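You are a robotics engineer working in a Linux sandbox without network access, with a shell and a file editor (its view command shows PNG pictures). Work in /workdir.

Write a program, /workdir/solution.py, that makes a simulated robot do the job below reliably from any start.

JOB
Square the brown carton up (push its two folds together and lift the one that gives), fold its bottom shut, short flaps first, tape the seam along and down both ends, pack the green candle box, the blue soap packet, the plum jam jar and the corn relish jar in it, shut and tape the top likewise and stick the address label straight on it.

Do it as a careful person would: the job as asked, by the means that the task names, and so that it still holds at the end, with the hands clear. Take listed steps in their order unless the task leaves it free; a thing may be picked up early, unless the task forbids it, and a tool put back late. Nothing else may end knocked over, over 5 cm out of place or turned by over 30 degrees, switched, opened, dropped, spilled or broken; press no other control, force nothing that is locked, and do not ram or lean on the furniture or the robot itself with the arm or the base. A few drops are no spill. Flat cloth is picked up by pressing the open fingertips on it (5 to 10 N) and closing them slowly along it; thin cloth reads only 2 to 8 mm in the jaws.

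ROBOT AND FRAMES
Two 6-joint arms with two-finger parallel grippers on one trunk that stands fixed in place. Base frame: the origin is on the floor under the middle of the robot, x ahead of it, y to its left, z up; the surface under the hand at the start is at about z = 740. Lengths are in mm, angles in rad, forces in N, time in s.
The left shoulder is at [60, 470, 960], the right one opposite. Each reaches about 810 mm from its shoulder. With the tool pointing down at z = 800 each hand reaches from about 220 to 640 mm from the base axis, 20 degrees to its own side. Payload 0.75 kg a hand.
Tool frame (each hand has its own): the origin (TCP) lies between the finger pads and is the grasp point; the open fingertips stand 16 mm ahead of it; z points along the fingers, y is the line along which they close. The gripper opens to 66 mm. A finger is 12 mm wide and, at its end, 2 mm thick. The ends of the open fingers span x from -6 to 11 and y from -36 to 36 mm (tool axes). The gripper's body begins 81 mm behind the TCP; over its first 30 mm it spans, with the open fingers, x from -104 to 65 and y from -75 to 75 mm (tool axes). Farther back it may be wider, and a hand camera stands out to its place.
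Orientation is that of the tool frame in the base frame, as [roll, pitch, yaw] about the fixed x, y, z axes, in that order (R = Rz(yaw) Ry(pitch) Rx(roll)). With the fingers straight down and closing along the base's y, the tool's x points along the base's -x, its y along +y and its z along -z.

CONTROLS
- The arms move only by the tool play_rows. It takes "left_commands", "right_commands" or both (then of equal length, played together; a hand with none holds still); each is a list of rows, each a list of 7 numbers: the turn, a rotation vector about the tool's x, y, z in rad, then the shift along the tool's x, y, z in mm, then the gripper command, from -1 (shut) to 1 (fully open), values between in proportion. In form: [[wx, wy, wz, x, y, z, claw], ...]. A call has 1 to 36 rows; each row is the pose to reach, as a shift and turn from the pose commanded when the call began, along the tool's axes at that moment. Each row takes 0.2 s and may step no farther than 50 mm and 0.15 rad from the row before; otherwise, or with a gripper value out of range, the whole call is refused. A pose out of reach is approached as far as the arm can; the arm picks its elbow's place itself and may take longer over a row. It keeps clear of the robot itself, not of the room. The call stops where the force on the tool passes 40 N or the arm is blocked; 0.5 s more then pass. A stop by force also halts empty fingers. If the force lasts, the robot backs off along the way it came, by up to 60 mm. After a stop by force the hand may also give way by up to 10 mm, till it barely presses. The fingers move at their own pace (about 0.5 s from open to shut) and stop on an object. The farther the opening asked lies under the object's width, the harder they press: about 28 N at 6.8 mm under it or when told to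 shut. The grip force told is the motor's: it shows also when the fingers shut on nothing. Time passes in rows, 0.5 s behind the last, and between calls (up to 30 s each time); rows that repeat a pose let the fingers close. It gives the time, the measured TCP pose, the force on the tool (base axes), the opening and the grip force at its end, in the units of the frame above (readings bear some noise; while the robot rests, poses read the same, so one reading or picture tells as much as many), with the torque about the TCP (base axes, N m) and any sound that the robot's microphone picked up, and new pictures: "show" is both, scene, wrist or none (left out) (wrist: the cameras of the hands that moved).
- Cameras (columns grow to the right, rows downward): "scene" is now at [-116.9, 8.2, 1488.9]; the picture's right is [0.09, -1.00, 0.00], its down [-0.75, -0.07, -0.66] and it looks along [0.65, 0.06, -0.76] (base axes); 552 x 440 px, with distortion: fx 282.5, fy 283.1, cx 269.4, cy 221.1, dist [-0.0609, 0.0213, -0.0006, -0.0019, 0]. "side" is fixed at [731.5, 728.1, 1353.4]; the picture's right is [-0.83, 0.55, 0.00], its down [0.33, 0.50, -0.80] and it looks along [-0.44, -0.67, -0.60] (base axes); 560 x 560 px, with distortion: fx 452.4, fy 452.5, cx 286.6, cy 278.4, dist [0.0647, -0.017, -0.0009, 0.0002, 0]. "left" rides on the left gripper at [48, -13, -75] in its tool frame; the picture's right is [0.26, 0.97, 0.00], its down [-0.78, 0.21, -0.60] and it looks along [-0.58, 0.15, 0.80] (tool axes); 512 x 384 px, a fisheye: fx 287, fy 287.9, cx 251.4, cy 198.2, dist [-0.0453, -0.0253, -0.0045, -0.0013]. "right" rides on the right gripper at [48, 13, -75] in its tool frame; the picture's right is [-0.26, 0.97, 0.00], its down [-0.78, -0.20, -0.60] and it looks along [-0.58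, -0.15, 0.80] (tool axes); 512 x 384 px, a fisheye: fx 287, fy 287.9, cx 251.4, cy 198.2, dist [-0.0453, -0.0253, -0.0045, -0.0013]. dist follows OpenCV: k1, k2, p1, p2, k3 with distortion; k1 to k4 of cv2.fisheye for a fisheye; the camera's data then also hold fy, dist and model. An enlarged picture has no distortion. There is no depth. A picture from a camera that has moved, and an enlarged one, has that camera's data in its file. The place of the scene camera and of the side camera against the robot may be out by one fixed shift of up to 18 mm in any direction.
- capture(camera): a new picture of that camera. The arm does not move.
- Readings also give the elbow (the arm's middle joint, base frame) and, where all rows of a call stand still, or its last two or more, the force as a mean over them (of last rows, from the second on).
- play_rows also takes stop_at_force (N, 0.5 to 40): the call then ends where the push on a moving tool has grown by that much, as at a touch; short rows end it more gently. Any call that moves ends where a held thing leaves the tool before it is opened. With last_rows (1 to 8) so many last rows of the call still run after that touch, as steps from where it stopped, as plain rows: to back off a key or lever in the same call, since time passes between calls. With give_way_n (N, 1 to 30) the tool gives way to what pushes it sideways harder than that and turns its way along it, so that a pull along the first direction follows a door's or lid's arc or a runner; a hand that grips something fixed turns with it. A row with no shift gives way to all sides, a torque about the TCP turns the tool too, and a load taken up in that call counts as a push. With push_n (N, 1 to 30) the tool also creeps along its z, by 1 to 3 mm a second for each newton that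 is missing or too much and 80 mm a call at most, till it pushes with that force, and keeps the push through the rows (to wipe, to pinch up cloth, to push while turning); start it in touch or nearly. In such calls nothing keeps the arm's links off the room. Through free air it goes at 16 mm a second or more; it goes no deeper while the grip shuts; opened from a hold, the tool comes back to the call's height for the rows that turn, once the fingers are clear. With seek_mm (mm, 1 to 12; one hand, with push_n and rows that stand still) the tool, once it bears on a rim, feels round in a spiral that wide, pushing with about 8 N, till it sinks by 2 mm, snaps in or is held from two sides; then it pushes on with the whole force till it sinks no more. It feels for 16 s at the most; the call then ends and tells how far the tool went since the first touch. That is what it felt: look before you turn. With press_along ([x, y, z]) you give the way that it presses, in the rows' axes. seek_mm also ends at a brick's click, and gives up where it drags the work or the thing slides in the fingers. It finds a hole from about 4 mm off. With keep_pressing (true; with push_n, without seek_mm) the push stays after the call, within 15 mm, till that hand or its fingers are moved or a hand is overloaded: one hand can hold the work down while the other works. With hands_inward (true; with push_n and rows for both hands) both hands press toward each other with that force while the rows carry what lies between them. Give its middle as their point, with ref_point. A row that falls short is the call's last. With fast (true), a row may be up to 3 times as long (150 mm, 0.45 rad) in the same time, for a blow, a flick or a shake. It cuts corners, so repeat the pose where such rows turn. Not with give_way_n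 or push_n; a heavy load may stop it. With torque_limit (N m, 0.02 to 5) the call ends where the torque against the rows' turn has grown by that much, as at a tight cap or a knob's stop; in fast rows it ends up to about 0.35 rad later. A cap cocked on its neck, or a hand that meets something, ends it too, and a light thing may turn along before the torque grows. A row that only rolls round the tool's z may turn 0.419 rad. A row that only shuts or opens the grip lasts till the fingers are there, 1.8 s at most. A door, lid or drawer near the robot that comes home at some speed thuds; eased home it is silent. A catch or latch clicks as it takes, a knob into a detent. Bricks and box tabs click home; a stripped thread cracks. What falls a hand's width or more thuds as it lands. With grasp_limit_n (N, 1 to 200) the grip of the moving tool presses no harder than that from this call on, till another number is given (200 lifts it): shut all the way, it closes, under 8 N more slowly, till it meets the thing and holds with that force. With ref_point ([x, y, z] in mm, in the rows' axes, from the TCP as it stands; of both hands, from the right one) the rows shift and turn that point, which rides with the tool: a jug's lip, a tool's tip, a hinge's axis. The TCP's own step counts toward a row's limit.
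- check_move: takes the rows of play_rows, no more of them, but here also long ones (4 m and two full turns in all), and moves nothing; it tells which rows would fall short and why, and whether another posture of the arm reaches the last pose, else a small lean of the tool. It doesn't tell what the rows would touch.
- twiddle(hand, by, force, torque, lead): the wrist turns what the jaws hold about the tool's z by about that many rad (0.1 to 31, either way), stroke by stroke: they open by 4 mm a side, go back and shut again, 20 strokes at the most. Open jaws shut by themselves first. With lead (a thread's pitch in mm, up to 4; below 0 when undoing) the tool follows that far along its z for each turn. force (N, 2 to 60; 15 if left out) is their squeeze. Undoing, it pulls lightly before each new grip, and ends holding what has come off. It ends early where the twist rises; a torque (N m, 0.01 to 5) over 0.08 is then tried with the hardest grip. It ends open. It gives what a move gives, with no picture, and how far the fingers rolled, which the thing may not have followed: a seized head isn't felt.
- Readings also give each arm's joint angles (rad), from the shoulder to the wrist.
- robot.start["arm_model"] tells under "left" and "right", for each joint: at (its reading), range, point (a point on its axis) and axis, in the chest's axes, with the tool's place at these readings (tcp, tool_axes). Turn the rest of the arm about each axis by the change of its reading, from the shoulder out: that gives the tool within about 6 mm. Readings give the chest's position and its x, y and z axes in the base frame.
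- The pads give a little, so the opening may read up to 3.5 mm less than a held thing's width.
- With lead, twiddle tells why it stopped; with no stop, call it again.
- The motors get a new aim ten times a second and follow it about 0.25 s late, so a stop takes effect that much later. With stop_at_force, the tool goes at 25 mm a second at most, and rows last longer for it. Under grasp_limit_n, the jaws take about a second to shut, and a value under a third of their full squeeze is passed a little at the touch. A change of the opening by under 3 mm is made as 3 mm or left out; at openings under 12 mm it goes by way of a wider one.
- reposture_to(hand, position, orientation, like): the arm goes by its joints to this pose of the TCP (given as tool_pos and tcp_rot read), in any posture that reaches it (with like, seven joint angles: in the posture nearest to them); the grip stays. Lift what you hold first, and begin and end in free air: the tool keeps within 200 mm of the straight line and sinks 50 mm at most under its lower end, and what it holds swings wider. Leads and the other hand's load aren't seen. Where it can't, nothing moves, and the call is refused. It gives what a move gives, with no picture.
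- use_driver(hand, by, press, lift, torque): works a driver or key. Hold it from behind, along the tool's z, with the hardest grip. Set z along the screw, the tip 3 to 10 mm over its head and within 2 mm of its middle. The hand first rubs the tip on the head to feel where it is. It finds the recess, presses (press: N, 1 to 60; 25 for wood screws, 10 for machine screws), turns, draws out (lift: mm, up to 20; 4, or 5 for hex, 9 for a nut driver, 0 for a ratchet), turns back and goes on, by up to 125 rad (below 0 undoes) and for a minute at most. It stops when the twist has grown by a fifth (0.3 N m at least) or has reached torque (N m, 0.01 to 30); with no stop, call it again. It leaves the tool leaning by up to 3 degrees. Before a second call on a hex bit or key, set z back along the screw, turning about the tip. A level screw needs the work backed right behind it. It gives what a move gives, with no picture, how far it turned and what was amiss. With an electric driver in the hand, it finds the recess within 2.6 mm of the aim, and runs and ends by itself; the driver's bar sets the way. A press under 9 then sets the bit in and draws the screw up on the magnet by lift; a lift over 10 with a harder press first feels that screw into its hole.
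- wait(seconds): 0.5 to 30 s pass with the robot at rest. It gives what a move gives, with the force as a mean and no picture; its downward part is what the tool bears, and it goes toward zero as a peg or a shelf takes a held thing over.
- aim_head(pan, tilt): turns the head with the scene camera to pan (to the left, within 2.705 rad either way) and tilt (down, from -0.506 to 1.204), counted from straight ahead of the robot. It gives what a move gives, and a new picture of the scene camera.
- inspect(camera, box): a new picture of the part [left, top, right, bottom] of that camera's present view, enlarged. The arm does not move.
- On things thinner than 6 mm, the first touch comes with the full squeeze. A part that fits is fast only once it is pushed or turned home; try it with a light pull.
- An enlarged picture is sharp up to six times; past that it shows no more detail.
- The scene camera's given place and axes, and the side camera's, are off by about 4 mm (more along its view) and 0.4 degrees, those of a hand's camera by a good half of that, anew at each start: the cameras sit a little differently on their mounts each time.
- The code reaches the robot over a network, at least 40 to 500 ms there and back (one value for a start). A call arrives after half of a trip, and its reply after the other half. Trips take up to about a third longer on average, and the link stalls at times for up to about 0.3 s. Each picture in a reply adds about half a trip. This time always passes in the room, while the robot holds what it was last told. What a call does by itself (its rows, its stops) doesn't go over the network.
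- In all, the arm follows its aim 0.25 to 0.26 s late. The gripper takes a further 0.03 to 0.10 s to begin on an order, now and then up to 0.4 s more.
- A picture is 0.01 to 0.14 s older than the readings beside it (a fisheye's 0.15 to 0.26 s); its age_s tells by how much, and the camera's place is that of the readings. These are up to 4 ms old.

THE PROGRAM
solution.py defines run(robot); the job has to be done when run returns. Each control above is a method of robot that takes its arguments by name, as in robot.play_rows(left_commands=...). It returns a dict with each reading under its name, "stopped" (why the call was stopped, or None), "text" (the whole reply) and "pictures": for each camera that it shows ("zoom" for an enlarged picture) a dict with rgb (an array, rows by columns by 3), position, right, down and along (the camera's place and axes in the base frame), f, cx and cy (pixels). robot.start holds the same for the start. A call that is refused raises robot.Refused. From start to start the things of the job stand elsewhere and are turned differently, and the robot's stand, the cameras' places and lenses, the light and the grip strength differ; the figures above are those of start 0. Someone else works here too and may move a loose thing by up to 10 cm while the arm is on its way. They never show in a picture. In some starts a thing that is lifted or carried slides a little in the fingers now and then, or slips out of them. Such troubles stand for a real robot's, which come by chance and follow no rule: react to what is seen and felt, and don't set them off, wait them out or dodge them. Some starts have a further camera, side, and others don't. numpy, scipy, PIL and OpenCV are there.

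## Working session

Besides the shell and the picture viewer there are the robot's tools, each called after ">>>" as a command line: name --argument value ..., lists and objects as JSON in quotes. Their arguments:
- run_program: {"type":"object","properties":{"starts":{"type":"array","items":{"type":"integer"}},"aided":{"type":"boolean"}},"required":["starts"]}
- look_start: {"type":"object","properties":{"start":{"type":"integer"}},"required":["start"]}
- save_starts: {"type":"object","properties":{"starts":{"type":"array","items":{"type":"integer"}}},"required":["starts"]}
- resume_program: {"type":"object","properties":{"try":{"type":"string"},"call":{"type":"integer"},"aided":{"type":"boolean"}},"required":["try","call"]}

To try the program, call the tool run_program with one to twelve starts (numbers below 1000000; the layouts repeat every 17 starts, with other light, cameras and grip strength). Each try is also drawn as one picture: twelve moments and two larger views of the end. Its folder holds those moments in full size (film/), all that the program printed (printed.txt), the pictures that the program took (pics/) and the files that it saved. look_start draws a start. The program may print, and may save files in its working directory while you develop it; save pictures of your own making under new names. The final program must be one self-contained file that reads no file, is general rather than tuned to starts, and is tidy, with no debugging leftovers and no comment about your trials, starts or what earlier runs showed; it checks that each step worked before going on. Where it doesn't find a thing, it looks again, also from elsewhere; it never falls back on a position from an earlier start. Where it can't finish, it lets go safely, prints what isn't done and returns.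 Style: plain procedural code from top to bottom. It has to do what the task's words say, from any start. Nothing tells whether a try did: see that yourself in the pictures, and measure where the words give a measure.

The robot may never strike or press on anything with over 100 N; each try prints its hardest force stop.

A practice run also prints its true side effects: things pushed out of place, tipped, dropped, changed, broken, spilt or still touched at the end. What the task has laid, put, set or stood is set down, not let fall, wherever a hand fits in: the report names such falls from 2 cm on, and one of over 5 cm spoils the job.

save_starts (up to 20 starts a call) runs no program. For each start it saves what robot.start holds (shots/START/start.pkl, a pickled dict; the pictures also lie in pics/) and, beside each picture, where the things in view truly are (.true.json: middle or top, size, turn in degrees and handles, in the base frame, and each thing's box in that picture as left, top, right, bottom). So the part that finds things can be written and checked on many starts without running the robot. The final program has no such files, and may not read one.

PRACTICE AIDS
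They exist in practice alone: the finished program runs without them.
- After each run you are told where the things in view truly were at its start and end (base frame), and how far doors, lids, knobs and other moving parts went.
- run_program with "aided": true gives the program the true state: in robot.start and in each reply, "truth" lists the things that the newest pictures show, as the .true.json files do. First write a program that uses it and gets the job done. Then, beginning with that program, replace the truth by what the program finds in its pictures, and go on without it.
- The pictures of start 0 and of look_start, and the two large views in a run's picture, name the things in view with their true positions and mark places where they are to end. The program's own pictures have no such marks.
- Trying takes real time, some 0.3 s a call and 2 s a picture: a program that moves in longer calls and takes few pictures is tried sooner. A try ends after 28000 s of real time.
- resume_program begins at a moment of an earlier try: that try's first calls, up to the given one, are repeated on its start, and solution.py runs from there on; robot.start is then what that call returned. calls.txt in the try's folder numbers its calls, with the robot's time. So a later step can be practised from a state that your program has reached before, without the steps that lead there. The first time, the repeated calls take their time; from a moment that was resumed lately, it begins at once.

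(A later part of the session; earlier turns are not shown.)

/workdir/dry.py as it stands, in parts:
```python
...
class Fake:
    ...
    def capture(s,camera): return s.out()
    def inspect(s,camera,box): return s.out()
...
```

```bash
cd /workdir && cat core.py
```

```text
"""Make up a carton, pack it, tape it shut and label it.

Lengths are in mm and angles in degrees; only joint angles are in rad.
A key is what a hand is to reach: (position, axes, opening of the jaws).
"""
import cv2
import numpy as np
from scipy.spatial.transform import Rotation

HANDS = ('left', 'right')
SIDE = {'left': 1.0, 'right': -1.0}
X, Y, Z = np.eye(3)
TABLE = 740.0
OPEN = 66.0
LIMITS = np.array([[-3.0, 3.0], [-1.78, 1.19], [0.07, 3.07],
                   [-3.0, 3.0], [-1.80, 2.16], [-3.0, 3.0]])
ELBOW = np.array([59.55, 0.0, 300.0])
UPPER_ARM, FOREARM, HAND = np.linalg.norm(ELBOW), 300.0, 199.7
CRANK = np.arctan2(ELBOW[0], ELBOW[2])
STIFFNESS = np.array([150, 265, 265, 60, 90, 22])  # N m per rad

LINK = {}   # the robot and its last reply
ARM = {}    # for each hand: its aim, its command and what it carries
WORLD = {}  # what has been seen


class Trouble(Exception):
    """A step did not work."""


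def do_if_possible(*steps):
    for step, *arguments in steps:
        try:
            step(*arguments)
        except (Trouble, LINK['robot'].Refused) as trouble:
            print(trouble)


# ---------------------------------------------------------------- geometry

def sind(a):
    return np.sin(np.radians(a))


def cosd(a):
    return np.cos(np.radians(a))


def unit(v):
    return np.asarray(v, float) / np.linalg.norm(v)


def turn(axis, degrees):
    return Rotation.from_rotvec(unit(axis) * np.radians(degrees)).as_matrix()


def about_z(rad):
    c, s = np.cos(rad), np.sin(rad)
    return np.array([[c, -s, 0], [s, c, 0], [0, 0, 1.0]])


def about_y(rad):
    c, s = np.cos(rad), np.sin(rad)
    return np.array([[c, 0, s], [0, 1.0, 0], [-s, 0, c]])


def rotvec(R):
    return Rotation.from_matrix(R).as_rotvec()


def angle_between(A, B):
    return np.degrees(np.arccos(np.clip((np.trace(A.T @ B) - 1) / 2, -1, 1)))


def heading(yaw):
    return np.array([cosd(yaw), sind(yaw), 0.0])


def yaw_of(v):
    return np.degrees(np.arctan2(v[1], v[0]))


def axes(z, y):
    """Tool axes with the fingers along z, closing as nearly as can be along y."""
    z = unit(z)
    y = unit(y - z * (y @ z))
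    return np.column_stack([np.cross(y, z), y, z])


def leaning(toward, lean, flip=1):
    """Fingers down, tips leaning one way and side by side; flip=1 turns the camera that way."""
    return axes(toward * sind(lean) - Z * cosd(lean), flip * np.cross(toward, Z))


def tips_at(point, R, opening, finger=0):
    """The key that puts one fingertip (finger=1 or -1, along y) or their middle at a point."""
    return point - R @ [2, finger * (opening / 2 + 1), 16], R, opening


def shifted(key, shift, opening=None):
    return key[0] + shift, key[1], key[2] if opening is None else opening


def blend(a, b, t):
    R = a[1] @ Rotation.from_rotvec(rotvec(a[1].T @ b[1]) * t).as_matrix()
    return a[0] + (b[0] - a[0]) * t, R, b[2]


def divide(paths, step, bend):
    """Cut paths that are played together into steps of at most that length and angle."""
    out = {h: [] for h in paths}
    for i in range(1, len(next(iter(paths.values())))):
        size = max(max(np.linalg.norm(p[i][0] - p[i - 1][0]) / step,
                       angle_between(p[i][1], p[i - 1][1]) / bend) for p in paths.values())
        n = max(1, int(np.ceil(size - 1e-6)))
        for h, p in paths.items():
            out[h] += [blend(p[i - 1], p[i], (j + 1) / n) for j in range(n)]
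    return out


# -------------------------------------------------------------- kinematics

def shoulder(hand):
    return np.array([60.0, 470.0 * SIDE[hand], 960.0])


def forward(hand, q):
    s = -SIDE[hand]
    waist = about_z(s * q[0])
    fore = waist @ about_y(q[1] + q[2])
    R = fore @ about_z(s * q[3]) @ about_y(q[4]) @ about_z(s * q[5])
    return shoulder(hand) + waist @ about_y(q[1]) @ ELBOW + FOREARM * fore[:, 2] + HAND * R[:, 2], R


def joint_margin(q):
    return min((q - LIMITS[:, 0]).min(), (LIMITS[:, 1] - q).min())


def postures(hand, position, R):
    """The joint angles, within their ranges, that give this pose."""
    s = -SIDE[hand]
    w = position - HAND * R[:, 2] - shoulder(hand)
    d = np.linalg.norm(w)
    if not 60 < d < UPPER_ARM + FOREARM - 1:
        return []
    waist = np.arctan2(w[1], w[0])
    pitch = np.arctan2(np.hypot(w[0], w[1]), w[2])
    upper = pitch - CRANK - np.arccos((UPPER_ARM**2 + d * d - FOREARM**2) / (2 * UPPER_ARM * d))
    fore = pitch + np.arccos((FOREARM**2 + d * d - UPPER_ARM**2) / (2 * FOREARM * d))
    M = (about_z(waist) @ about_y(fore)).T @ R
    found = [np.array([s * waist, upper, fore - upper, s * np.arctan2(k * M[1, 2], k * M[0, 2]),
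                       k * np.arccos(np.clip(M[2, 2], -1, 1)),
                       s * np.arctan2(k * M[2, 1], -k * M[2, 0])]) for k in (1, -1)]
    return [q for q in found if joint_margin(q) > 0]


def inverse(hand, position, R, near):
    return min(postures(hand, position, R), key=lambda q: np.abs(q - near).sum(), default=None)


def levers(hand, q):
    """How many metres the TCP moves for a radian of each joint."""
    return np.array([forward(hand, q + d)[0] for d in np.eye(6) / 1000]) - forward(hand, q)[0]


def softness(q):
    """How far each joint trails its command through friction, and how far it sags."""
    reach = UPPER_ARM * np.sin(q[1] + CRANK) + FOREARM * np.sin(q[1] + q[2])
    return (np.array([4, 11 + 0.021 * reach, 9.5, 4, 6, 4]) / 1000,
            np.array([0, 0.07 * (reach - 235), 0, 0, 3, 0]) / 1000)


# ---------------------------------------------------------------- readings

def joints(hand):
    return np.delete(np.array(LINK['reply'][hand + '_joint angles'], float), 2) + ARM[hand]['offset']


def reading(hand):
    reply = LINK['reply']
    return (np.array(reply[hand + '_tool_pos'], float),
            Rotation.from_euler('xyz', reply[hand + '_tcp_rot']).as_matrix())


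def pose(hand):
    """Where the hand truly is: its reading, put right for the joints' offsets."""
    (position, R), true = reading(hand), forward(hand, joints(hand))
    read = forward(hand, joints(hand) - ARM[hand]['offset'])
    return position + true[0] - read[0], true[1] @ read[1].T @ R


def gap(hand):
    return LINK['reply'][hand + '_finger_gap']


def aim(hand):
    return ARM[hand]['aim']


def lag(hand, direction):
    """How far the hand stays behind its aim: a measure of how hard it presses."""
    return (aim(hand)[0] - pose(hand)[0]) @ direction


def push(hand, direction):
    return -np.array(LINK['reply'][hand + '_contact_force']) @ direction


def give(hand, direction):
    """How many mm the hand gives way to a newton."""
    return 1000 * np.sum((levers(hand, ARM[hand]['q']) @ direction)**2 / STIFFNESS)


def read_posture(hand):
    q = inverse(hand, *pose(hand), joints(hand))
    return joints(hand) if q is None else q


# ------------------------------------------------------------------ motion

def adopt(hand):
    """Take the measured pose for the commanded one, as the robot does for both hands after a stop."""
    arm, q = ARM[hand], read_posture(hand)
    friction, sag = softness(q)
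    arm.update(command=reading(hand), aim=(*pose(hand), arm['aim'][2]), q=q, target=q + arm['bias'],
               slack=np.clip((sag - arm['bias']) / friction, -1, 1))


def connect(robot):
    LINK.update(robot=robot, reply=robot.start)
    for hand in HANDS:
        ARM[hand] = {'aim': (None, None, OPEN), 'bias': np.zeros(6), 'offset': np.zeros(6),
                     'friction': np.array([1, 1, 0.8, 1, 0.9, 1]), 'load': None, 'force': np.zeros(3)}
        adopt(hand)


def commands_for(hand, keys):
    """Commands that lead the soft joints through the keys, and the arm's state after them."""
    arm = dict(ARM[hand])
    out = [(*arm['command'], arm['aim'][2])]
    for position, R, opening in keys:
        q = inverse(hand, position, R, arm['q'])
        if q is None or np.abs(q - arm['q']).max() > 0.7:
            raise Trouble(f'the {hand} hand cannot reach {position.round()}')
        target = q + arm['bias']
        slack = np.clip(arm['slack'] + (target - arm['target']) / 0.001, -1, 1)
        arm.update(q=q, target=target, slack=slack, aim=(position, R, opening))
        friction, sag = softness(q)
        strain = levers(hand, q) @ arm['force'] / STIFFNESS if arm['force'].any() else 0
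        lead = arm['friction'] * friction * slack - sag + strain
        out.append((*forward(hand, target - arm['offset'] + lead), opening))
    return out, arm


def play(keys, step=25.0, bend=6.0, **options):
    """Move through {hand: [key, ...]}, by at most step mm and bend degrees a row."""
    count = max(len(k) for k in keys.values())
    wanted = divide({h: [aim(h), *k, *[k[-1]] * (count - len(k))] for h, k in keys.items()},
                    step, bend)
    planned = {h: commands_for(h, k) for h, k in wanted.items()}
    path = divide({h: p[0] for h, p in planned.items()}, 49.0, 8.45)
    total = len(next(iter(path.values())))
    size = int(np.ceil(total / np.ceil(total / 36)))
    ARM.update({h: p[1] for h, p in planned.items()})
    for first in range(0, total, size):
        rows = {}
        for h in path:
            p0, R0 = ARM[h]['command']
            part = path[h][first:first + size]
            rows[h + '_commands'] = [[*map(float, (*rotvec(R0.T @ R), *R0.T @ (p - p0))),
                                      float(np.clip(w / 33 - 1, -1, 1))] for p, R, w in part]
            ARM[h]['command'] = part[-1][:2]
        reply = LINK['reply'] = LINK['robot'].play_rows(**rows, **options)
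        LINK['heard'] = LINK.get('heard', '') + ''.join(
            line for line in reply['text'].split('\n') if 'heard' in line)
        short = [h for h in path if h + ' hand out of reach' in reply['text']]
        idle = {h: [aim(h)] for h in HANDS if h not in path}
        for h in HANDS if reply['stopped'] else short:
            adopt(h)
        if short:
            raise Trouble(f'the {short[0]} hand fell short')
        if reply['stopped']:
            if 'held thing' not in reply['stopped'] or any(ARM[h]['load'] is not None for h in path):
                raise Trouble(reply['stopped'])
            row = first + int(reply['stopped'].split('row ')[1].split()[0].strip(':')) - 1
            return play({**idle, **{h: k[row * len(k) // total:] for h, k in wanted.items()}}, step, bend, **options)


def move(hand, *keys, **options):
    play({hand: keys}, **options)


def nudge(hand, shift, opening=None, **options):
    move(hand, shifted(aim(hand), shift, opening), **options)


def withdraw(hand, distance, **options):
    nudge(hand, -distance * aim(hand)[1][:, 2], **options)


def jaws(hand, opening, **options):
    move(hand, *[shifted(aim(hand), 0, opening)] * 3, **options)


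def settle(*hands):
    """Correct the joints until the hands stand where they are aimed.

    What a joint is off after it has turned back is half put down to its friction.
    """
    before = {h: ARM[h]['slack'] for h in hands}
    for _ in range(3):
        off = [h for h in hands if np.linalg.norm(pose(h)[0] - aim(h)[0]) > 1.6
               or angle_between(pose(h)[1], aim(h)[1]) > 1.2]
        if not off:
            return
        for hand in off:
            arm, error = ARM[hand], ARM[hand]['q'] - read_posture(hand)
            error[np.abs(error) < 0.0015] = 0
            share, before[hand] = np.where(arm['slack'] * before[hand] < 0, 0.5, 0.05), arm['slack']
            bias = np.clip(arm['bias'] + (1 - share) * error, -0.04, 0.04)
            arm.update(friction=np.clip(arm['friction'] + share * error * arm['slack'] / softness(arm['q'])[0], 0.4, 1.5),
                       bias=bias, target=arm['q'] + bias, slack=np.where(error, np.sign(error), arm['slack']))
        play({h: [aim(h)] for h in off})


def rest(hand):
    """Aim at where the hand is, so that the joints' friction holds it there."""
    command = ARM[hand]['command']
    adopt(hand)
    ARM[hand].update(command=command, slack=np.zeros(6))
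    move(hand, aim(hand))


def feel(directions, reach, step=3.0):
    """Step along {hand: direction} until each hand meets something; say whether they did."""
    def effort(hand):
        return np.array([lag(hand, directions[hand]) / 3.5, push(hand, directions[hand]) / 7])

    least = {h: effort(h) for h in directions}
    for _ in range(int(reach / step)):
        play({h: [shifted(aim(h), step * directions[h])] for h in least})
        least = {h: np.minimum(e, effort(h)) for h, e in least.items()}
        for hand in [h for h, e in least.items() if (effort(h) - e).sum() > 1.5]:
            del least[hand]
            rest(hand)
        if not least:
            break
    return not least


def bear(hand, force, direction=-Z):
    """Press with that many newtons, also through the moves that follow, until ease is called."""
    for _ in range(6):
        lack = force - push(hand, direction)
        if abs(lack) < 2.5:
            return
        ARM[hand]['force'] = np.clip(ARM[hand]['force'] @ direction + 0.8 * lack, -20, force + 12) * direction
        move(hand, aim(hand))


def ease(*hands):
    for hand in hands:
        ARM[hand]['force'] = np.zeros(3)


# ---------------------------------------------------------------- planning

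def block(centre, size, R=np.eye(3)):
    return np.asarray(centre, float), np.asarray(size, float) / 2, R


def distance_to_block(points, thing):
    centre, half, R = thing
    d = np.abs((points - centre) @ R) - half
    return np.linalg.norm(np.maximum(d, 0), axis=-1) + np.minimum(d.max(-1), 0)


ROOM = {'table': block([500, 0, TABLE - 100], [2000, 3000, 200]),
        'stand': block([-5, 0, 790], [400, 1400, 116])}


def hand_balls(opening):
    """Balls (x, y, z, radius) that stand for the hand, in tool axes."""
    finger = ((-3, 2, 13, 3), (8, 2, 13, 3), (-5, 4, 0, 6), (9, 4, 0, 6), (-10, 7, -20, 8),
              (11, 7, -20, 8), (-17, 13, -42, 10), (13, 13, -42, 10), (0, 12, -62, 16))
    balls = [(x, s * (opening / 2 + y), z, r) for s in (1, -1) for x, y, z, r in finger]
    balls += [(x, s * y, -87, 14) for s in (1, -1) for x in (-10, 10) for y in (12, 37, 62)]
    balls += [(49, 0, -75, 16), (-45, 0, -110, 15), (-76, 0, -103, 25), (-100, 0, -103, 25),
              (0, 0, -122, 33), (0, 0, -160, 33), (0, 0, -200, 33)]
    return np.array(balls, float)


def hand_room(key, thing):
    """How far the hand keeps from a block."""
    balls = hand_balls(key[2])
    return (distance_to_block(key[0] + balls[:, :3] @ key[1].T, thing) - balls[:, 3]).min()


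def arm_balls(hand, Q, opening):
    """Centres and radii of the balls that stand for the arm and its load in the postures Q."""
    Q, s = np.atleast_2d(Q), -SIDE[hand]
    upper = Rotation.from_euler('ZY', np.c_[s * Q[:, 0], Q[:, 1]])
    fore = Rotation.from_euler('ZY', np.c_[s * Q[:, 0], Q[:, 1] + Q[:, 2]])
    R = (fore * Rotation.from_euler('ZYZ', np.c_[s * Q[:, 3], Q[:, 4], s * Q[:, 5]])).as_matrix()
    elbow = (shoulder(hand) + upper.apply(ELBOW))[:, None]
    wrist = elbow + fore.apply(FOREARM * Z)[:, None]
    balls = hand_balls(opening)
    if ARM[hand]['load'] is not None:
        balls = np.vstack([balls, ARM[hand]['load']])
    t = np.arange(1, 7)[None, :, None] / 6
    centres = [wrist + np.einsum('nij,mj->nmi', R, balls[:, :3] + HAND * Z),
               wrist + (elbow - wrist) * t, elbow + (shoulder(hand) - elbow) * t[:, :3]]
    return np.concatenate(centres, 1), np.r_[balls[:, 3], 40, 40, 28, 28, 30, 40, 35, 35, 35]


def clearances(hand, Q, opening, skip=()):
    """For each thing, how far the arm keeps from it in each of the postures Q."""
    centres, radii = arm_balls(hand, Q, opening)
    out = {}
    for name, thing in {**ROOM, **WORLD['blocks']}.items():
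        if name not in skip:
            out[name] = (distance_to_block(centres, thing) - radii).min(1)
    if 'arm' not in skip:
        other = HANDS[hand == 'left']
        theirs, their_radii = arm_balls(other, ARM[other]['q'], aim(other)[2])
        d = np.linalg.norm(centres[:, :, None] - theirs, axis=3) - radii[:, None] - their_radii
        out['arm'] = d.min((1, 2)) - 10
    return out


def clearance(hand, Q, opening, skip=()):
    return np.array(list(clearances(hand, Q, opening, skip).values()))


def trace(hand, keys, q):
    """The postures along the keys from q on, or None where the arm cannot follow."""
    out = [q]
    for position, R, _ in divide({hand: keys}, 30, 7)[hand]:
        q = inverse(hand, position, R, out[-1])
        if q is None or np.abs(q - out[-1]).max() > 0.6:
            return None
        out.append(q)
    return np.array(out)


def rate(hand, options, skip=('carton', 'arm'), held=False):
    """Of some lists of keys, the one with most to spare: its marks, number and first posture.

    With held, the arm has to begin in the kind of posture that it has now.
    """
    found = [(-1000, None, None)]
    for i, keys in enumerate(options):
        for q in postures(hand, *keys[0][:2]) if keys else ():
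            change = np.abs(q - ARM[hand]['q'])
            Q = None if held and change[3:].max() > 1.5 else trace(hand, keys, q)
            if Q is None:
                continue
            room = clearances(hand, Q, max(k[2] for k in keys), skip)
            room['table'] = 2.5 * room['table'] + 15
            room = np.min(list(room.values()))
            spare = min(0.2, *map(joint_margin, Q))
            bent = min(0.35, np.abs(Q[:, 4]).min(), 1.5 * (Q[:, 2].min() - CRANK))
            found.append((50 * spare + 30 * bent + min(room, 15) - 0.25 * change.sum() - 0.1 * i, i, q))
    return max(found, key=lambda f: f[0])


def choose(hand, options, skip=('carton', 'arm'), held=False):
    _, number, q = rate(hand, options, skip, held)
    if q is None:
        raise Trouble(f'the {hand} hand cannot get at its work')
    return number, q


def room_along(hand, keys, thing):
    """How far the arm keeps from a thing along the keys."""
    Q = trace(hand, keys, choose(hand, [keys])[1])
    return clearances(hand, Q, max(k[2] for k in keys))[thing].min()


def joint_line(a, b):
    """Postures from a to b; while the wrist is nearly straight, it is the only joint to move."""
    nodes = [a, b]
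    if a[4] * b[4] < 0 or abs(a[4]) < 0.1:
        q = a if abs(a[4]) < 0.25 else a + (b - a) * a[4] / (a[4] - b[4])
        nodes[1:1] = [np.r_[q[:4], np.clip(end[4], -0.25, 0.25), q[5]] for end in (a, b)]
    line = np.vstack([np.linspace(p, q, int(max(*np.abs(q - p) / 0.07, np.abs(q - p)[:3].sum() / 0.1)) + 2)[1:]
                      for p, q in zip(nodes, nodes[1:])])
    return line[np.abs(line[:, 4]) > 0.001]


def free_way(hand, goal, opening):
    """Postures that lead round the things to the goal posture."""
    start, rng, best = ARM[hand]['q'], np.random.default_rng(0), None
    room_start, room_goal = clearance(hand, [start, goal], opening).T[:, :, None] - 2
    for i in range(500):
        spread = min(0.5, 0.1 + i / 300) * np.array([0.7, 0.6, 0.7, 1, 1, 1])
        vias = [np.clip(start + (goal - start) * t + rng.normal([0, -0.15, 0, 0, 0, 0], spread),
                        LIMITS[:, 0] + 0.1, LIMITS[:, 1] - 0.1)
                for t in ([], [0.5], [0.1, 0.9])[min(i, 1 + i % 2)]]
        nodes = [start, *vias, goal]
        path = np.vstack([joint_line(a, b) for a, b in zip(nodes, nodes[1:])])
        need = np.minimum(25, np.minimum(room_start + 60 * np.abs(path - start).max(1),
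                                         room_goal + 60 * np.abs(path - goal).max(1)))
        lack = max(0, (need - clearance(hand, path, opening)).max())
        twist = np.abs(np.diff(path[:, 3]))[np.abs(path[1:, 4]) < 0.2].sum()
        cost = len(path) + 20 * lack + 8 * twist
        if best is None or cost < best[0]:
            best = cost, lack, path
        if best[1] == 0 and (i == 0 or i > 40):
            break
    if best[1] > 15:
        raise Trouble(f'no free way for the {hand} hand')
    return best[2]


def travel(hand, goal, opening, step=48):
    """Go round the things to the goal posture."""
    ARM[hand]['bias'] = np.zeros(6)
    for _ in range(5):
        path = free_way(hand, goal, max(opening, aim(hand)[2]))
        try:
            move(hand, *[(*forward(hand, q), opening) for q in path], step=step, bend=8)
        except Trouble as trouble:
            if 'fell short' not in str(trouble):
                raise
        if np.abs(joints(hand) - goal).max() < 0.3:
            return
        ARM[hand]['q'] = read_posture(hand)
    raise Trouble(f'the {hand} arm does not take the posture')


def approach(options, look, skip=('carton', 'arm')):
    """Bring each hand to the start of its best list of keys, look again, and return the lists.

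    options gives each hand a function that makes the lists from what was last seen.
    """
    for _ in range(4):
        picked = {}
        for hand, make in options.items():
            lists = make()
            picked[hand], q = choose(hand, lists, skip)
            travel(hand, q, lists[picked[hand]][0][2])
        look()
        keys = {hand: make()[picked[hand]] for hand, make in options.items()}
        if all(k and np.linalg.norm(k[0][0] - aim(h)[0]) < 18 and trace(h, k, ARM[h]['q']) is not None
               for h, k in keys.items()):
            play({h: k[:1] for h, k in keys.items()})
            settle(*keys)
            return keys
    raise Trouble('the work does not stay put')


def bend_elbow(hand):
    """An outstretched arm has to be drawn in by its joints."""
    q = joints(hand) - ARM[hand]['offset']
    q = q + (0.8 - q[2]) * np.array([0, -0.6, 1, 0, -0.4, 0])
    position, R = forward(hand, q)
    LINK['reply'] = LINK['robot'].reposture_to(hand=hand, position=position.tolist(), like=np.insert(q, 2, 0).tolist(),
                                               orientation=Rotation.from_matrix(R).as_euler('xyz').tolist())
    adopt(hand)


def park(*hands):
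    """Stand clear of the work and of the head camera's view."""
    for hand in hands:
        if joints(hand)[2] < CRANK + 0.18:
            bend_elbow(hand)
        out = heading(15 * SIDE[hand])
        position = shoulder(hand) + 260 * out + 130 * Z
        q = max(postures(hand, position, leaning(out, 0, -1)), key=joint_margin)
        travel(hand, q, aim(hand)[2])
```

```bash
cd /workdir && sed -n 1,110p work2.py && cat work4.py | sed -n 1,70p && cat tmp/probe.py && ls runs | tail -20
```

```text
# ------------------------------------------------------------------- taping
# Gun axes: x runs from the handle to the nose, y toward the roll, z up while it lies.

SEAM = np.linspace(-108, 108, 16)
ROLLER = np.array([141, -50.5, 0])
GRIP = np.array([-55, -17, -4.0])
HELD = (turn(Y, 14) @ np.diag([1.0, -1, -1])).T  # the gun's axes in those of the tool
RAISINGS = [(toward, draw) for toward in (-119, -102) for draw in (0.7, 0.3)]
WAY_TO_NEAR_END = [(40, 170, 50, 85), (-120, 120, 50, 90), (-155, 20, 30, 90)]
GUN_BALLS = np.array([(141, -50, -14, 14), (141, -50, 14, 14), (110, -35, 0, 30), (32, 8, 0, 58),
                      (-35, -15, -5, 26), (-90, -17, 0, 16), (-140, -17, 0, 16)], float)
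GUN_HULL = np.array([centre + radius * heading(yaw) + z * Z for yaw in range(0, 360, 15)
                     for centre, radius, zs in ((ROLLER, 12, (-28, 26)), ([32, 8, 0], 54, (-24, 24))) for z in zs]
                    + [(-35, -35, -29), (-35, 10, -29)])


def gun_axes(yaw, dip, roll):
    return turn(Z, yaw) @ turn(Y, dip) @ turn(X, roll)


def gun_key(roller, G):
    """The key that brings the held gun's roller to a point and its axes to G."""
    offset, held = WORLD['hold']
    R = G @ held.T
    return roller - R @ offset, R, 0


def taping_key(a, b, c, dip, twist=0, swing=0):
    """The gun leans against the way the wrist gives; it also gives in the jaws like a spring, which twist winds up."""
    u = WORLD['box']['u']
    position, R, opening = gun_key(at(a, b, c), turn(u, 2) @ gun_axes(yaw_of(-u) + swing, dip, 90))
    return position, R @ turn(Z, twist), opening


def raising_keys(centre, yaw, toward, draw):
    """The gun is too heavy to lift lying flat, so it is turned upright with its nose on the table.

    Where it lies far out or points outward, the hand is canted to reach it.
    """
    lying = gun_axes(yaw, 0, 0)
    reach = np.linalg.norm((centre + lying @ GRIP - shoulder('left'))[:2])
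    cant = np.clip(max((reach - 525) / 3.6, (yaw + 76) / 3), 0, 22)
    keys = []
    for dip, roll, share, height in ((0, cant, 0, -cant / 3), (10, 1.5 * cant, 0, 0), (25, 10 + 1.3 * cant, 0, 0),
                                     (42, 28 + cant, 0.15, 0), (60, 42 + cant / 2, 0.4, 0), (74, 60, 0.7, 35),
                                     (80, 90, 1, 90)):
        G = gun_axes(yaw + share * (toward - yaw), dip, roll)
        nose = centre + lying @ (ROLLER + draw * (1 - cosd(dip)) * (GRIP - ROLLER))
        nose[2] = TABLE + height - ((GUN_HULL - ROLLER) @ G.T)[:, 2].min()
        keys.append(gun_key(nose, G))
    return keys + [shifted(keys[-1], 30 * Z), gun_key(nose + 110 * Z, gun_axes(-130, 82, 90))]


def grip(name, options, width, skip=('arm',)):
    """Shut the left jaws on a thing by the best of the lists of keys, whose second key is the grip."""
    for _ in range(4):
        keys = approach({'left': options}, lambda: look_from_hand(name), (*skip, name))['left']
        try:
            move('left', keys[1], step=15)
            if lag('left', -Z) < 8:
                jaws('left', 0)
            if aim('left')[2] == 0 and abs(gap('left') - width) < 7:
                WORLD['held'] = name, keys
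                return keys
        except Trouble as trouble:
            print(trouble)
        move('left', shifted(aim('left'), 0, OPEN), shifted(aim('left'), 0, OPEN), keys[0])
        park('left')
        look_at_goods()
    raise Trouble(f'the {name} cannot be gripped')


def straighten_gun():
    """A gun that has slipped out of the fingers is slid back to its place by the handle."""
    def sliding_keys(cant, pitch, flip):
        ends = [np.append(*lying) for lying in (WORLD['things']['red tape gun'], WORLD['gun home'])]
        keys = [(x[:3] + turn(Z, x[3]) @ GRIP, gun_axes(x[3], 0, cant) @ leaning(X, pitch, flip), 0)
                for x in np.linspace(*ends, 10)]
        return [shifted(keys[0], 60 * Z, 54), shifted(keys[0], 0, 54), *keys]

    def options():
        return [sliding_keys(cant, pitch, flip) for cant in (0, 15) for pitch in (0, 15, -15) for flip in (1, -1)]

    for _ in range(3):
        centre, yaw = WORLD['things']['red tape gun']
        home, home_yaw = WORLD.get('gun home', (centre, yaw))
        if abs(yaw - home_yaw) < 22 and np.linalg.norm(centre - home) < 42:
            return
        move('left', *grip('red tape gun', options, 22, ('carton', 'arm'))[3:], step=10, bend=4.5)
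        set_thing('red tape gun', [*home[:2], home_yaw])
        let_go(54)
        nudge('left', 80 * Z)
        park('left')
        look_at_goods()


def take_gun():
    """A gun that lies at the end of the arm's reach is later laid down a little nearer."""
    def options():
        taping = [taping_key(0, 150, 60, 85), taping_key(-160, 0, 0, 92), taping_key(150, 0, -35, 0)]
        return [[shifted(up[0], 60 * Z, 54), shifted(up[0], 0, 54), *up, *taping]
                for up in (raising_keys(*WORLD['things']['red tape gun'], *way) for way in RAISINGS)]

    straighten_gun()
    WORLD['hold'] = HELD @ (ROLLER - GRIP), HELD
    keys = grip('red tape gun', options, 22, ('carton', 'arm'))
    ARM['left']['load'] = np.c_[(GUN_BALLS[:, :3] - GRIP) @ HELD.T, GUN_BALLS[:, 3]]
    del WORLD['blocks']['red tape gun']


# ------------------------------------------------------ the top and the label

LABEL_PLACE = -39.0  # across the carton


def far_flap_keys(azimuth, lean, flip):
    """The shut left fingers fold the far flap and hold it on their own side of the seam."""
    R = slanting(azimuth, lean, flip)
    keys = [tips_at(on_short_flap(1, b, r, fold), R, 0)
            for fold, b, r in ((0, 0, 66), (25, 0, 62), (45, 5, 58), (70, 18, 56), (90, 28, 55), (102, 28, 55))]
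    return [shifted(keys[0], 25 * box_axes()[0] + 8 * Z), *keys, shifted(keys[-1], 110 * Z + 10 * box_axes()[1])]


def shut_top():
    """The goods lie under the far flap, so that one is held until the back flap covers it."""
    for _ in range(2):
        if abs(yaw_of(WORLD['box']['u']) - taping_place()[1]) > 7:
            do_if_possible((turn_to, taping_place()[1]))
    keys = approach({'left': lambda: [far_flap_keys(azimuth, lean, flip) for azimuth in (215, 235)
                                      for lean in (35, 28) for flip in (1, -1)],
                     'right': lambda: [creasing_keys(-1, 0, 170, roll, flip)
                                       for roll in (0, 10, -10, -20) for flip in (1, -1)]}, look_at_carton)
    half = len(keys['right']) // 2 + 1
    play({h: k[1:7] for h, k in keys.items()}, step=6)
    set_box(folds=[-40, 95, -40, 92])
    note('short flaps'); peek()
    move('right', *keys['right'][7:half], step=6)
    move('right', *keys['right'][half:], step=10)
    back = approach({'right': lambda: [back_flap_keys(-45)]}, look_at_carton, ('carton',))['right']
    move('right', *back[1:-5], step=7)
    set_box(folds=[-40, 90, 88, 92])
    note('back flap'); peek()
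    move('left', keys['left'][-1], step=15)
    front = approach({'left': lambda: front_flap_options(-45)}, look_at_carton)['left']
    move('left', *front[1:], step=7)
    hold_seam(back[-5:])


def label_key(centre, yaw, slant, flip, tilt, opening):
    """The key that has the flat label by the right corner of its free end."""
    right, ahead = heading(yaw), heading(yaw + 90)
    R = axes((ahead * sind(slant) - right * cosd(slant)) * cosd(tilt) - Z * sind(tilt), flip * Z)
    return tips_at(centre - 43 * ahead + 16 * right, R, opening)


def labelling_keys(slant, tilt, flip):
    centre, yaw = WORLD['things']['address label']
    pinch, ahead = label_key(centre, yaw, slant, flip, tilt, 36), heading(yaw + 90)
    there = label_key(at(0, LABEL_PLACE, 0), yaw_of(WORLD['box']['u']) - 90, slant, flip, 4, 0)
    return [shifted(pinch, -45 * pinch[1][:, 2] * [1, 1, 0] - 15 * ahead), pinch, shifted(pinch, 10 * Z - 10 * ahead, 0),
            shifted(pinch, 40 * Z - 20 * ahead, 0), shifted(pinch, 130 * Z - 20 * ahead, 0),
            shifted(there, 110 * Z), shifted(there, 75 * Z), shifted(there, 10 * Z)]


def pressing_options():
    """Two left fingertips press on each quarter of the label."""
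    places = [at(a, LABEL_PLACE + b, -6) for a, b in ((28, 10), (-28, 10), (-28, -20), (28, -20))]
    return [[tips_at(place + up * Z, R, 27) for place in places for up in (32, 0, 32)]
            for R in (slanting(-90, lean, flip) for lean in (15, 25, 35) for flip in (1, -1))]


def label_slip(centre, yaw):
    """See how the label, which droops from the fingers, is shifted and turned from where it should be."""
    def model(x):
        ends = np.cumsum([-57 * Y, *[28.5 * turn(X, -share * x[3]) @ Y for share in (0, 0.7, 1.1, 1.25)]], 0)
        strips = np.array([[end + 38 * s * X for end in ends[i:i + 2] for s in (1, -1)] for i in range(4)])
        return list(centre + [x[0], x[1], 0] + strips @ (turn(Z, yaw + x[2]) @ turn(Y, x[4])).T)

def run(robot):
    print(robot.start['text'][:700])
    r = robot.inspect(camera='scene', box=[180, 120, 400, 300])
    for t in r.get('truth', []):
        if 'bottom' in t['name'] or t['name'] == 'brown carton': print(t['name'], t.get('now'), t['centre'], t.get('tilt'), t.get('yaw'))
    robot.capture(camera='left'); robot.capture(camera='right')
121_start156
121_start157
121_start164
122_start156
123_start156
124_start165
124_start166
124_start167
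124_start168
124_start169
124_start170
124_start171
124_start172
124_start173
124_start174
124_start175
124_start181
125_start170
126_start170
127_start170
```

```bash
cd /workdir && sed -n 40,80p runs/124_start166/calls.txt | cut -c1-200; ls runs/124_start166/pics | head -60; cat runs/124_start166/printed.txt; cat tmp/pic.py
```

```text
40 98.5 s play_rows
41 99.7 s wait
42 99.9 s capture
43 107.3 s play_rows
44 107.4 s inspect
45 108.7 s inspect
46 109.0 s inspect
47 109.4 s inspect
48 109.7 s inspect
49 114.3 s play_rows
50 115.5 s wait
51 115.7 s capture
52 119.5 s play_rows
53 119.7 s inspect
54 124.2 s play_rows
55 125.3 s wait
56 125.5 s capture
57 126.6 s play_rows
58 128.3 s play_rows
59 129.8 s play_rows
60 135.9 s play_rows
61 138.0 s play_rows
62 140.4 s play_rows
63 142.6 s play_rows
64 143.9 s play_rows
65 145.3 s play_rows
66 147.4 s play_rows
67 149.1 s play_rows
68 151.6 s play_rows
69 153.7 s play_rows
70 155.6 s play_rows
71 157.8 s play_rows
72 158.7 s play_rows
73 159.6 s play_rows
74 161.1 s play_rows
75 162.4 s play_rows
76 163.9 s play_rows
77 165.5 s play_rows
78 169.2 s play_rows
79 169.4 s inspect
80 170.4 s inspect
000_left.json
000_left.png
000_right.json
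000_right.png
000_scene.json
000_scene.png
000_side.json
000_side.png
004_scene.json
004_scene.png
005_zoom.json
005_zoom.png
006_zoom.json
006_zoom.png
007_zoom.json
007_zoom.png
008_zoom.json
008_zoom.png
009_zoom.json
009_zoom.png
013_left.json
013_left.png
017_left.json
017_left.png
023_left.json
023_left.png
027_left.json
027_left.png
030_left.json
030_left.png
038_right.json
038_right.png
042_right.json
042_right.png
048_right.json
048_right.png
052_right.json
052_right.png
056_right.json
056_right.png
059_zoom.json
059_zoom.png
060_zoom.json
060_zoom.png
061_zoom.json
061_zoom.png
062_zoom.json
062_zoom.png
063_zoom.json
063_zoom.png
067_left.json
067_left.png
069_zoom.json
069_zoom.png
073_left.json
073_left.png
101_zoom.json
101_zoom.png
102_zoom.json
102_zoom.png
open_carton: stopped in row 27 (left hand): the force on the tool passed its limit at 64 N (the readings are from after the stop); the commanded pose is now the measured one
stopped in row 6 (left hand): the force on the tool passed its limit at 46 N (the readings are from after the stop); the commanded pose is now the measured one
stopped in row 6 (left hand): the force on the tool passed its limit at 49 N (the readings are from after the stop); the commanded pose is now the measured one
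stopped in row 6 (left hand): the force on the tool passed its limit at 42 N (the readings are from after the stop); the commanded pose is now the measured one
The carton is packed, taped and labelled.
"""pic.py RUN START COLS SCALE call... : montage of the zooms taken at those calls"""
import sys,glob; sys.path.insert(0,'/workdir/tmp'); from mont import mont
def files(run,start,calls):
    d=glob.glob(f'/workdir/runs/{int(run):03d}_start{start}')[0]; L=[l.split() for l in open(d+'/calls.txt')]
    cs=[int(l[0]) for l in L if l[3] in('inspect','capture','aim_head')]; fs=[f for f in sorted(glob.glob(d+'/pics/*.png')) if '/000_' not in f]
    m=dict(zip(cs[::-1],fs[::-1])); return [m[min(m,key=lambda k:abs(k-int(c)))] for c in calls]
if __name__=='__main__': mont(files(sys.argv[1],sys.argv[2],sys.argv[5:]),int(sys.argv[3]),'/workdir/tmp/m.png',float(sys.argv[4]))
```

```bash
cd /workdir && cat look1.py
```

```text
# ------------------------------------------------------------------ looking

ERRORS = {'left': np.zeros(12), 'right': np.zeros(12), 'scene': np.zeros(6)}


def spin(degrees):
    return Rotation.from_rotvec(np.radians(degrees)).as_matrix()


def moved(picture, pivot, change):
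    """The picture with its camera shifted by change[:3] and turned about a pivot by change[3:]."""
    R = spin(change[3:])
    return {**picture, 'position': pivot + change[:3] + R @ (picture['position'] - pivot),
            'axes': R @ picture['axes']}


def influences(hand, q):
    """How a hand's camera shifts and turns for a degree of each joint, and for errors of its mount."""
    position, R = forward(hand, q)
    columns = [10 * np.r_[p - position, np.degrees(rotvec(M @ R.T))]
               for p, M in (forward(hand, q + d) for d in np.radians(np.eye(6) / 10))]
    return np.c_[np.array(columns).T, np.kron(np.eye(2), R)]


def glance(hand):
    LINK['reply'] = LINK['robot'].wait(seconds=0.5)
    reply = LINK['robot'].capture(camera=hand)
    return moved(develop(reply, hand), reading(hand)[0], influences(hand, joints(hand)) @ ERRORS[hand])


def zoom(point, half):
    """An enlarged picture from the head, half mm to either side of a point."""
    view = WORLD['view']
    size = view['size']
    reach = half * view['f'] / ((point - view['position']) @ view['axes'][:, 2]) * size / size[0]
    centre = np.clip(project(view, point), reach, size - 1 - reach)
    reply = LINK['robot'].inspect(camera='scene', box=[int(v) for v in (*centre - reach, *centre + reach)])
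    picture = develop(reply, 'zoom')
    return moved(picture, picture['position'], ERRORS['scene'])


def viewing_postures(hand, point, direction, spread, distance):
    """Postures from which a hand's camera looks at a point, about along a direction."""
    rng, found = np.random.default_rng(1), []
    mount, view = np.array([48, -13 * SIDE[hand], -75]), axes([-0.58, 0.15 * SIDE[hand], 0.8], Y)
    for _ in range(600):
        ray = unit(direction + [*rng.normal(0, spread, 2), 0])
        R = axes(ray, rng.normal(size=3)) @ view.T
        position = point - distance * ray - R @ mount
        found += [q for q in postures(hand, position, R)
                  if position[0] > 250 and joint_margin(q) > 0.3 and q[4] > 0.4 and abs(q[3]) < 1.7 and q[2] > 0.7]
    if not found:
        raise Trouble(f'the {hand} camera cannot be brought to see {point.round()}')
    room = clearance(hand, found, OPEN, ('arm',)).min(0)
    return np.array(found)[room >= min(50, np.median(room))]


def view_from_hand(hand, point, direction, distance):
    found = viewing_postures(hand, point, direction, 0.15, distance)
    travel(hand, min(found, key=lambda q: np.abs(q - ARM[hand]['q']).sum()), OPEN)
    picture = glance(hand)
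    park(hand)
    return picture


def views_of(point, half, hands_free):
    """Ever wider views from the head, then views from the nearer hand."""
    for wider in (1, 1.33, 1.75):
        yield zoom(point, wider * half)
    if hands_free:
        hand = 'left' if point[1] > 0 else 'right'
        for direction in (-Z, -Z - 0.5 * SIDE[hand] * Y):
            yield view_from_hand(hand, point, direction + (point - shoulder(hand)) * [1, 1, 0] / 1200, 340)


def most_unlike(found, count):
    picked = [found[0]]
    while len(picked) < count:
        picked.append(found[np.argmax(np.min([np.linalg.norm((found - q) / found.std(0), axis=1) for q in picked], 0))])
    return sorted(picked, key=lambda q: q[5])


def camera_error(picture, pivot, parts, guess, doubt):
    """How the camera would have to be moved to see the carton where it was thought to be."""
    return fit(picture, evidence(picture, like_flat_card(picture)),
               lambda x: list((np.array(parts) - pivot - x[:3]) @ spin(x[3:]) + pivot),
               guess, [40, 40, 40, 6, 6, 6], [reach for reach in (40, 30, 20, 12, 8, 5, 4, 4) if reach <= doubt])


def solve_errors(views, parts):
    """Put what the cameras see down to the joints' offsets, the mounts and the carton's own place."""
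    columns = {'left': slice(0, 12), 'right': slice(12, 24), 'scene': slice(24, 30)}
    spread = np.array([0.7, 0.2, 0.2, 2, 2, 2, 2, 2, 2, 0.3, 0.3, 0.3] * 2 + [8, 8, 8, 0.3, 0.3, 0.3, 50, 50, 5])
    errors = np.zeros(33)
    for doubt in (40, 20, 8):
        normal, right, good = np.diag(spread**-2), np.zeros(33), []
        for camera, picture, pivot, influence in views:
            slopes = np.zeros((6, 33))
            slopes[:, columns[camera]] = influence
            slopes[:, 30:] = -np.c_[np.eye(6)[:, :2], np.r_[np.radians(np.cross(Z, pivot - WORLD['box']['middle'])), Z]]
            error, certainty, match = camera_error(picture, pivot, parts, slopes @ errors, doubt)
            if doubt == 8: log('   view', camera, error, error - slopes @ errors, round(match, 2))
            if match > 0.6:
                certainty = np.linalg.inv(np.linalg.inv(certainty) + np.diag([0.5, 0.5, 0.5, 0.15, 0.15, 0.15])**2)
                normal += slopes.T @ certainty @ slopes
                right += slopes.T @ certainty @ error
                good.append(camera)
        errors = np.linalg.solve(normal, right)
    if min(good.count(hand) for hand in HANDS) < 3:
        raise Trouble('the cameras do not agree on the carton')
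    return {camera: errors[part] for camera, part in columns.items()}


def calibrate():
    """Each hand's camera and the head look at the flat carton, so that all three agree on places."""
    middle, views = WORLD['box']['middle'], []
    for hand in HANDS:
        for q in most_unlike(viewing_postures(hand, middle, -Z, 0.4, 330), 5):
            travel(hand, q, OPEN)
            views.append((hand, glance(hand), reading(hand)[0], influences(hand, joints(hand))))
        park(hand)
    picture = look_at_carton()
    if np.linalg.norm(WORLD['box']['middle'] - middle) > 8:
        raise Trouble('the carton was moved')
    views.append(('scene', picture, picture['position'], np.eye(6)))
    ERRORS.update(solve_errors(views, carton_parts('lying', carton_guess())))
    for hand in HANDS:
        offset = ARM[hand]['offset'] = np.radians(ERRORS[hand][:6])
        q = ARM[hand]['q'] + offset
        ARM[hand].update(q=q, target=ARM[hand]['target'] + offset, aim=(*forward(hand, q), OPEN))
    look_at_carton()
    look_at_goods()
    look_at('address label')
    look_for(['leaflet'], WORLD['things']['leaflet'][0], 340)


def carton_guess(yaw=0, wall=0):
    box = WORLD['box']
    return np.r_[box['middle'], yaw_of(box['u']) + yaw, box['wall'] + wall, box['folds'],
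                 [90 * (box['state'] == 'upright')] * 4]


def find_carton(picture, yaws, walls, reach):
    state, flat = WORLD['box']['state'], WORLD['box']['wall'] < 5 and walls == (0,)
    upper, lower = {'lying': (1, 1), 'standing': (10, 4), 'upright': (12, 0.1)}[state]
    spread = [30, 30, 0.1 if state == 'lying' else 1, 10, 0.1 if flat else 2 if state == 'upright' else 10,
              *[upper] * 4, *[lower] * 4]
    signs = evidence(picture, like_flat_card(picture) if flat else like_card(picture))
    found = [locate(picture, signs, lambda x: carton_parts(state, x), [carton_guess(yaw, wall) for yaw in yaws],
                    spread, reach) for wall in walls]
    return max(found, key=lambda f: f[2])


def look_at_carton(yaws=(0, -12, 12), walls=(0,), reach=130, hands_free=False):
    for picture in views_of(WORLD['blocks']['carton'][0], 290, hands_free):
        x, match, _ = find_carton(picture, yaws, walls, reach)
        saw_carton(x, match)
        if match > 0.5:
            set_box(middle=x[:2], u=heading(x[3]), wall=x[4])
            return picture
        yaws, walls, reach = range(-48, 49, 12), (0, -20, 20), reach + 60
    raise Trouble('the carton is not to be seen')


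def likeliest(picture, changes, yaws=(0,)):
    """Of some changes that may have come over the carton, the first, unless a picture speaks for another."""
    before, marks = WORLD['box'], []
    for change in changes:
        WORLD['box'] = {**before, **change}
        marks.append(find_carton(picture, yaws, (0,), 30 * len(yaws))[2])
    WORLD['box'] = before
    log('   marks', np.round(marks))
    marks[0] += 0.08 * abs(marks[0])
    return changes[int(np.argmax(marks))]


def set_thing(name, x):
    centre, R = np.array([x[0], x[1], TABLE + LOOKS[name][1]]), turn(Z, x[2])
    WORLD['things'][name] = centre, x[2]
    if name == 'address label':
        WORLD['blocks']['feeder'] = block(centre + R @ [0, 14, -37], [120, 142, 78], R)
    elif name == 'leaflet':
        WORLD['blocks'][name] = block(centre + R @ turn(Y, -54) @ [0, 0, -30], [336, 426, 66], R @ turn(Y, -54))
    else:
        WORLD['blocks'][name] = block(centre, GOODS.get(name, (307, 125, 58)), R)


def find(picture, name, place, yaws, reach):
    """Look for a thing round a place in a picture, note it if it is there, and say how well it matches."""
    likeness = LOOKS[name][2](picture)
    signs = 2 * likeness - 1 if name == 'address label' else evidence(picture, likeness)
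    if 'jar' in name:
        centre, yaw = WORLD['things']['red tape gun']
        signs = np.minimum(signs, 1 - silhouette(picture, thing_parts('red tape gun', [*centre[:2], yaw])))
    if name in GOODS and WORLD['box']['state'] != 'lying':
        signs = np.maximum(signs, silhouette(picture, carton_parts(WORLD['box']['state'], carton_guess())) - 1)
    x, match, _ = locate(picture, signs, lambda x: thing_parts(name, x), [(*place[:2], yaw) for yaw in yaws],
                         [30, 30, 0.1 if 'jar' in name else 15], reach)
    saw_thing(name, x, match)
    if name == 'address label':
        match -= 0.3  # the bare feeder has white on it too
    if match > 0.3:
        set_thing(name, x)
    return match


def turns_of(name, yaw):
    if name == 'red tape gun':
        return range(-266, 90, 16)
    return [0] if 'jar' in name else yaw + np.arange(-80, 81, 16) / (1 if name in GOODS else 1.6)


def look_for(names, place, half, yaw=0):
    for number, picture in enumerate(views_of(place, half, True)):
        names = [name for name in names if find(picture, name, place, turns_of(
            name, WORLD['things'].get(name, (place, yaw))[1]), (1.2 + 0.45 * number) * half) <= 0.3]
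        if not names:
            return
    raise Trouble(f'the {names[0]} is not to be seen')


def look_at(name):
    look_for([name], WORLD['things'][name][0], 260 if name == 'red tape gun' else 180)


def look_at_goods():
    names = [name for name in ('red tape gun', *GOODS) if name in WORLD['blocks']]
    places = np.array([WORLD['things'][name][0] for name in names])
    if names:
        look_for(names, (places.min(0) + places.max(0)) / 2, 300)


def look_from_hand(name):
    """Where the left hand's camera does not see a thing close by, the head looks for it."""
    centre, yaw = WORLD['things'][name]
    match = find(glance('left'), name, centre, [yaw], 30)
    if match < (0.3 if np.linalg.norm(WORLD['things'][name][0] - centre) < 12 else 0.6):
        set_thing(name, [*centre[:2], yaw])
        if WORLD.pop('confirmed', None) != name:
            park('left')
            look_at_goods()
            WORLD['confirmed'] = np.linalg.norm(WORLD['things'][name][0] - centre) < 8 and name


def choose_station():
    WORLD['station'] = np.array([np.clip(WORLD['box']['middle'][0] - 55, 365, 392), 5, TABLE])


def survey():
    """Find everything on the table."""
    WORLD.update(blocks={}, things={})
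    CASTS.clear()
    park(*HANDS)
    view = develop(LINK['robot'].aim_head(pan=0.0, tilt=0.9), 'scene')
    WORLD['view'] = {key: view[key] for key in ('position', 'axes', 'f', 'middle', 'size')}
    set_box(state='lying', middle=on_plane(view, view['middle'] + [0, 20], TABLE), u=Y, wall=2.2, folds=[0, 0, 0, 0])
    look_at_carton(range(-30, 31, 15), reach=250, hands_free=True)
    look_at_carton()
    middle = WORLD['box']['middle']
    look_for(['red tape gun', *GOODS], middle + [60, 390, 0], 340, -90)
    look_for(['address label'], middle + [100, -300, 75], 260, -90)
    look_for(['leaflet'], middle + [360, 0, 130], 420)
    choose_station()
```

```bash
cd /workdir && cat > tmp/probe.py <<'E'
def run(robot):
    print(robot.start['text'][:900])
    r = robot.inspect(camera='scene', box=[0, 100, 260, 310])
    for t in r.get('truth', []):
        if 'flap' not in t['name']: print(t['name'], t.get('now'), t.get('centre'), t.get('tilt'), t.get('yaw'))
    robot.capture(camera='left')
    try: robot.capture(camera='side')
    except Exception as e: print(e)
E
cp tmp/probe.py solution.py; python3 tmp/pic.py 124 166 2 1.0 45 51 53 56
```

```text
(no output)
```

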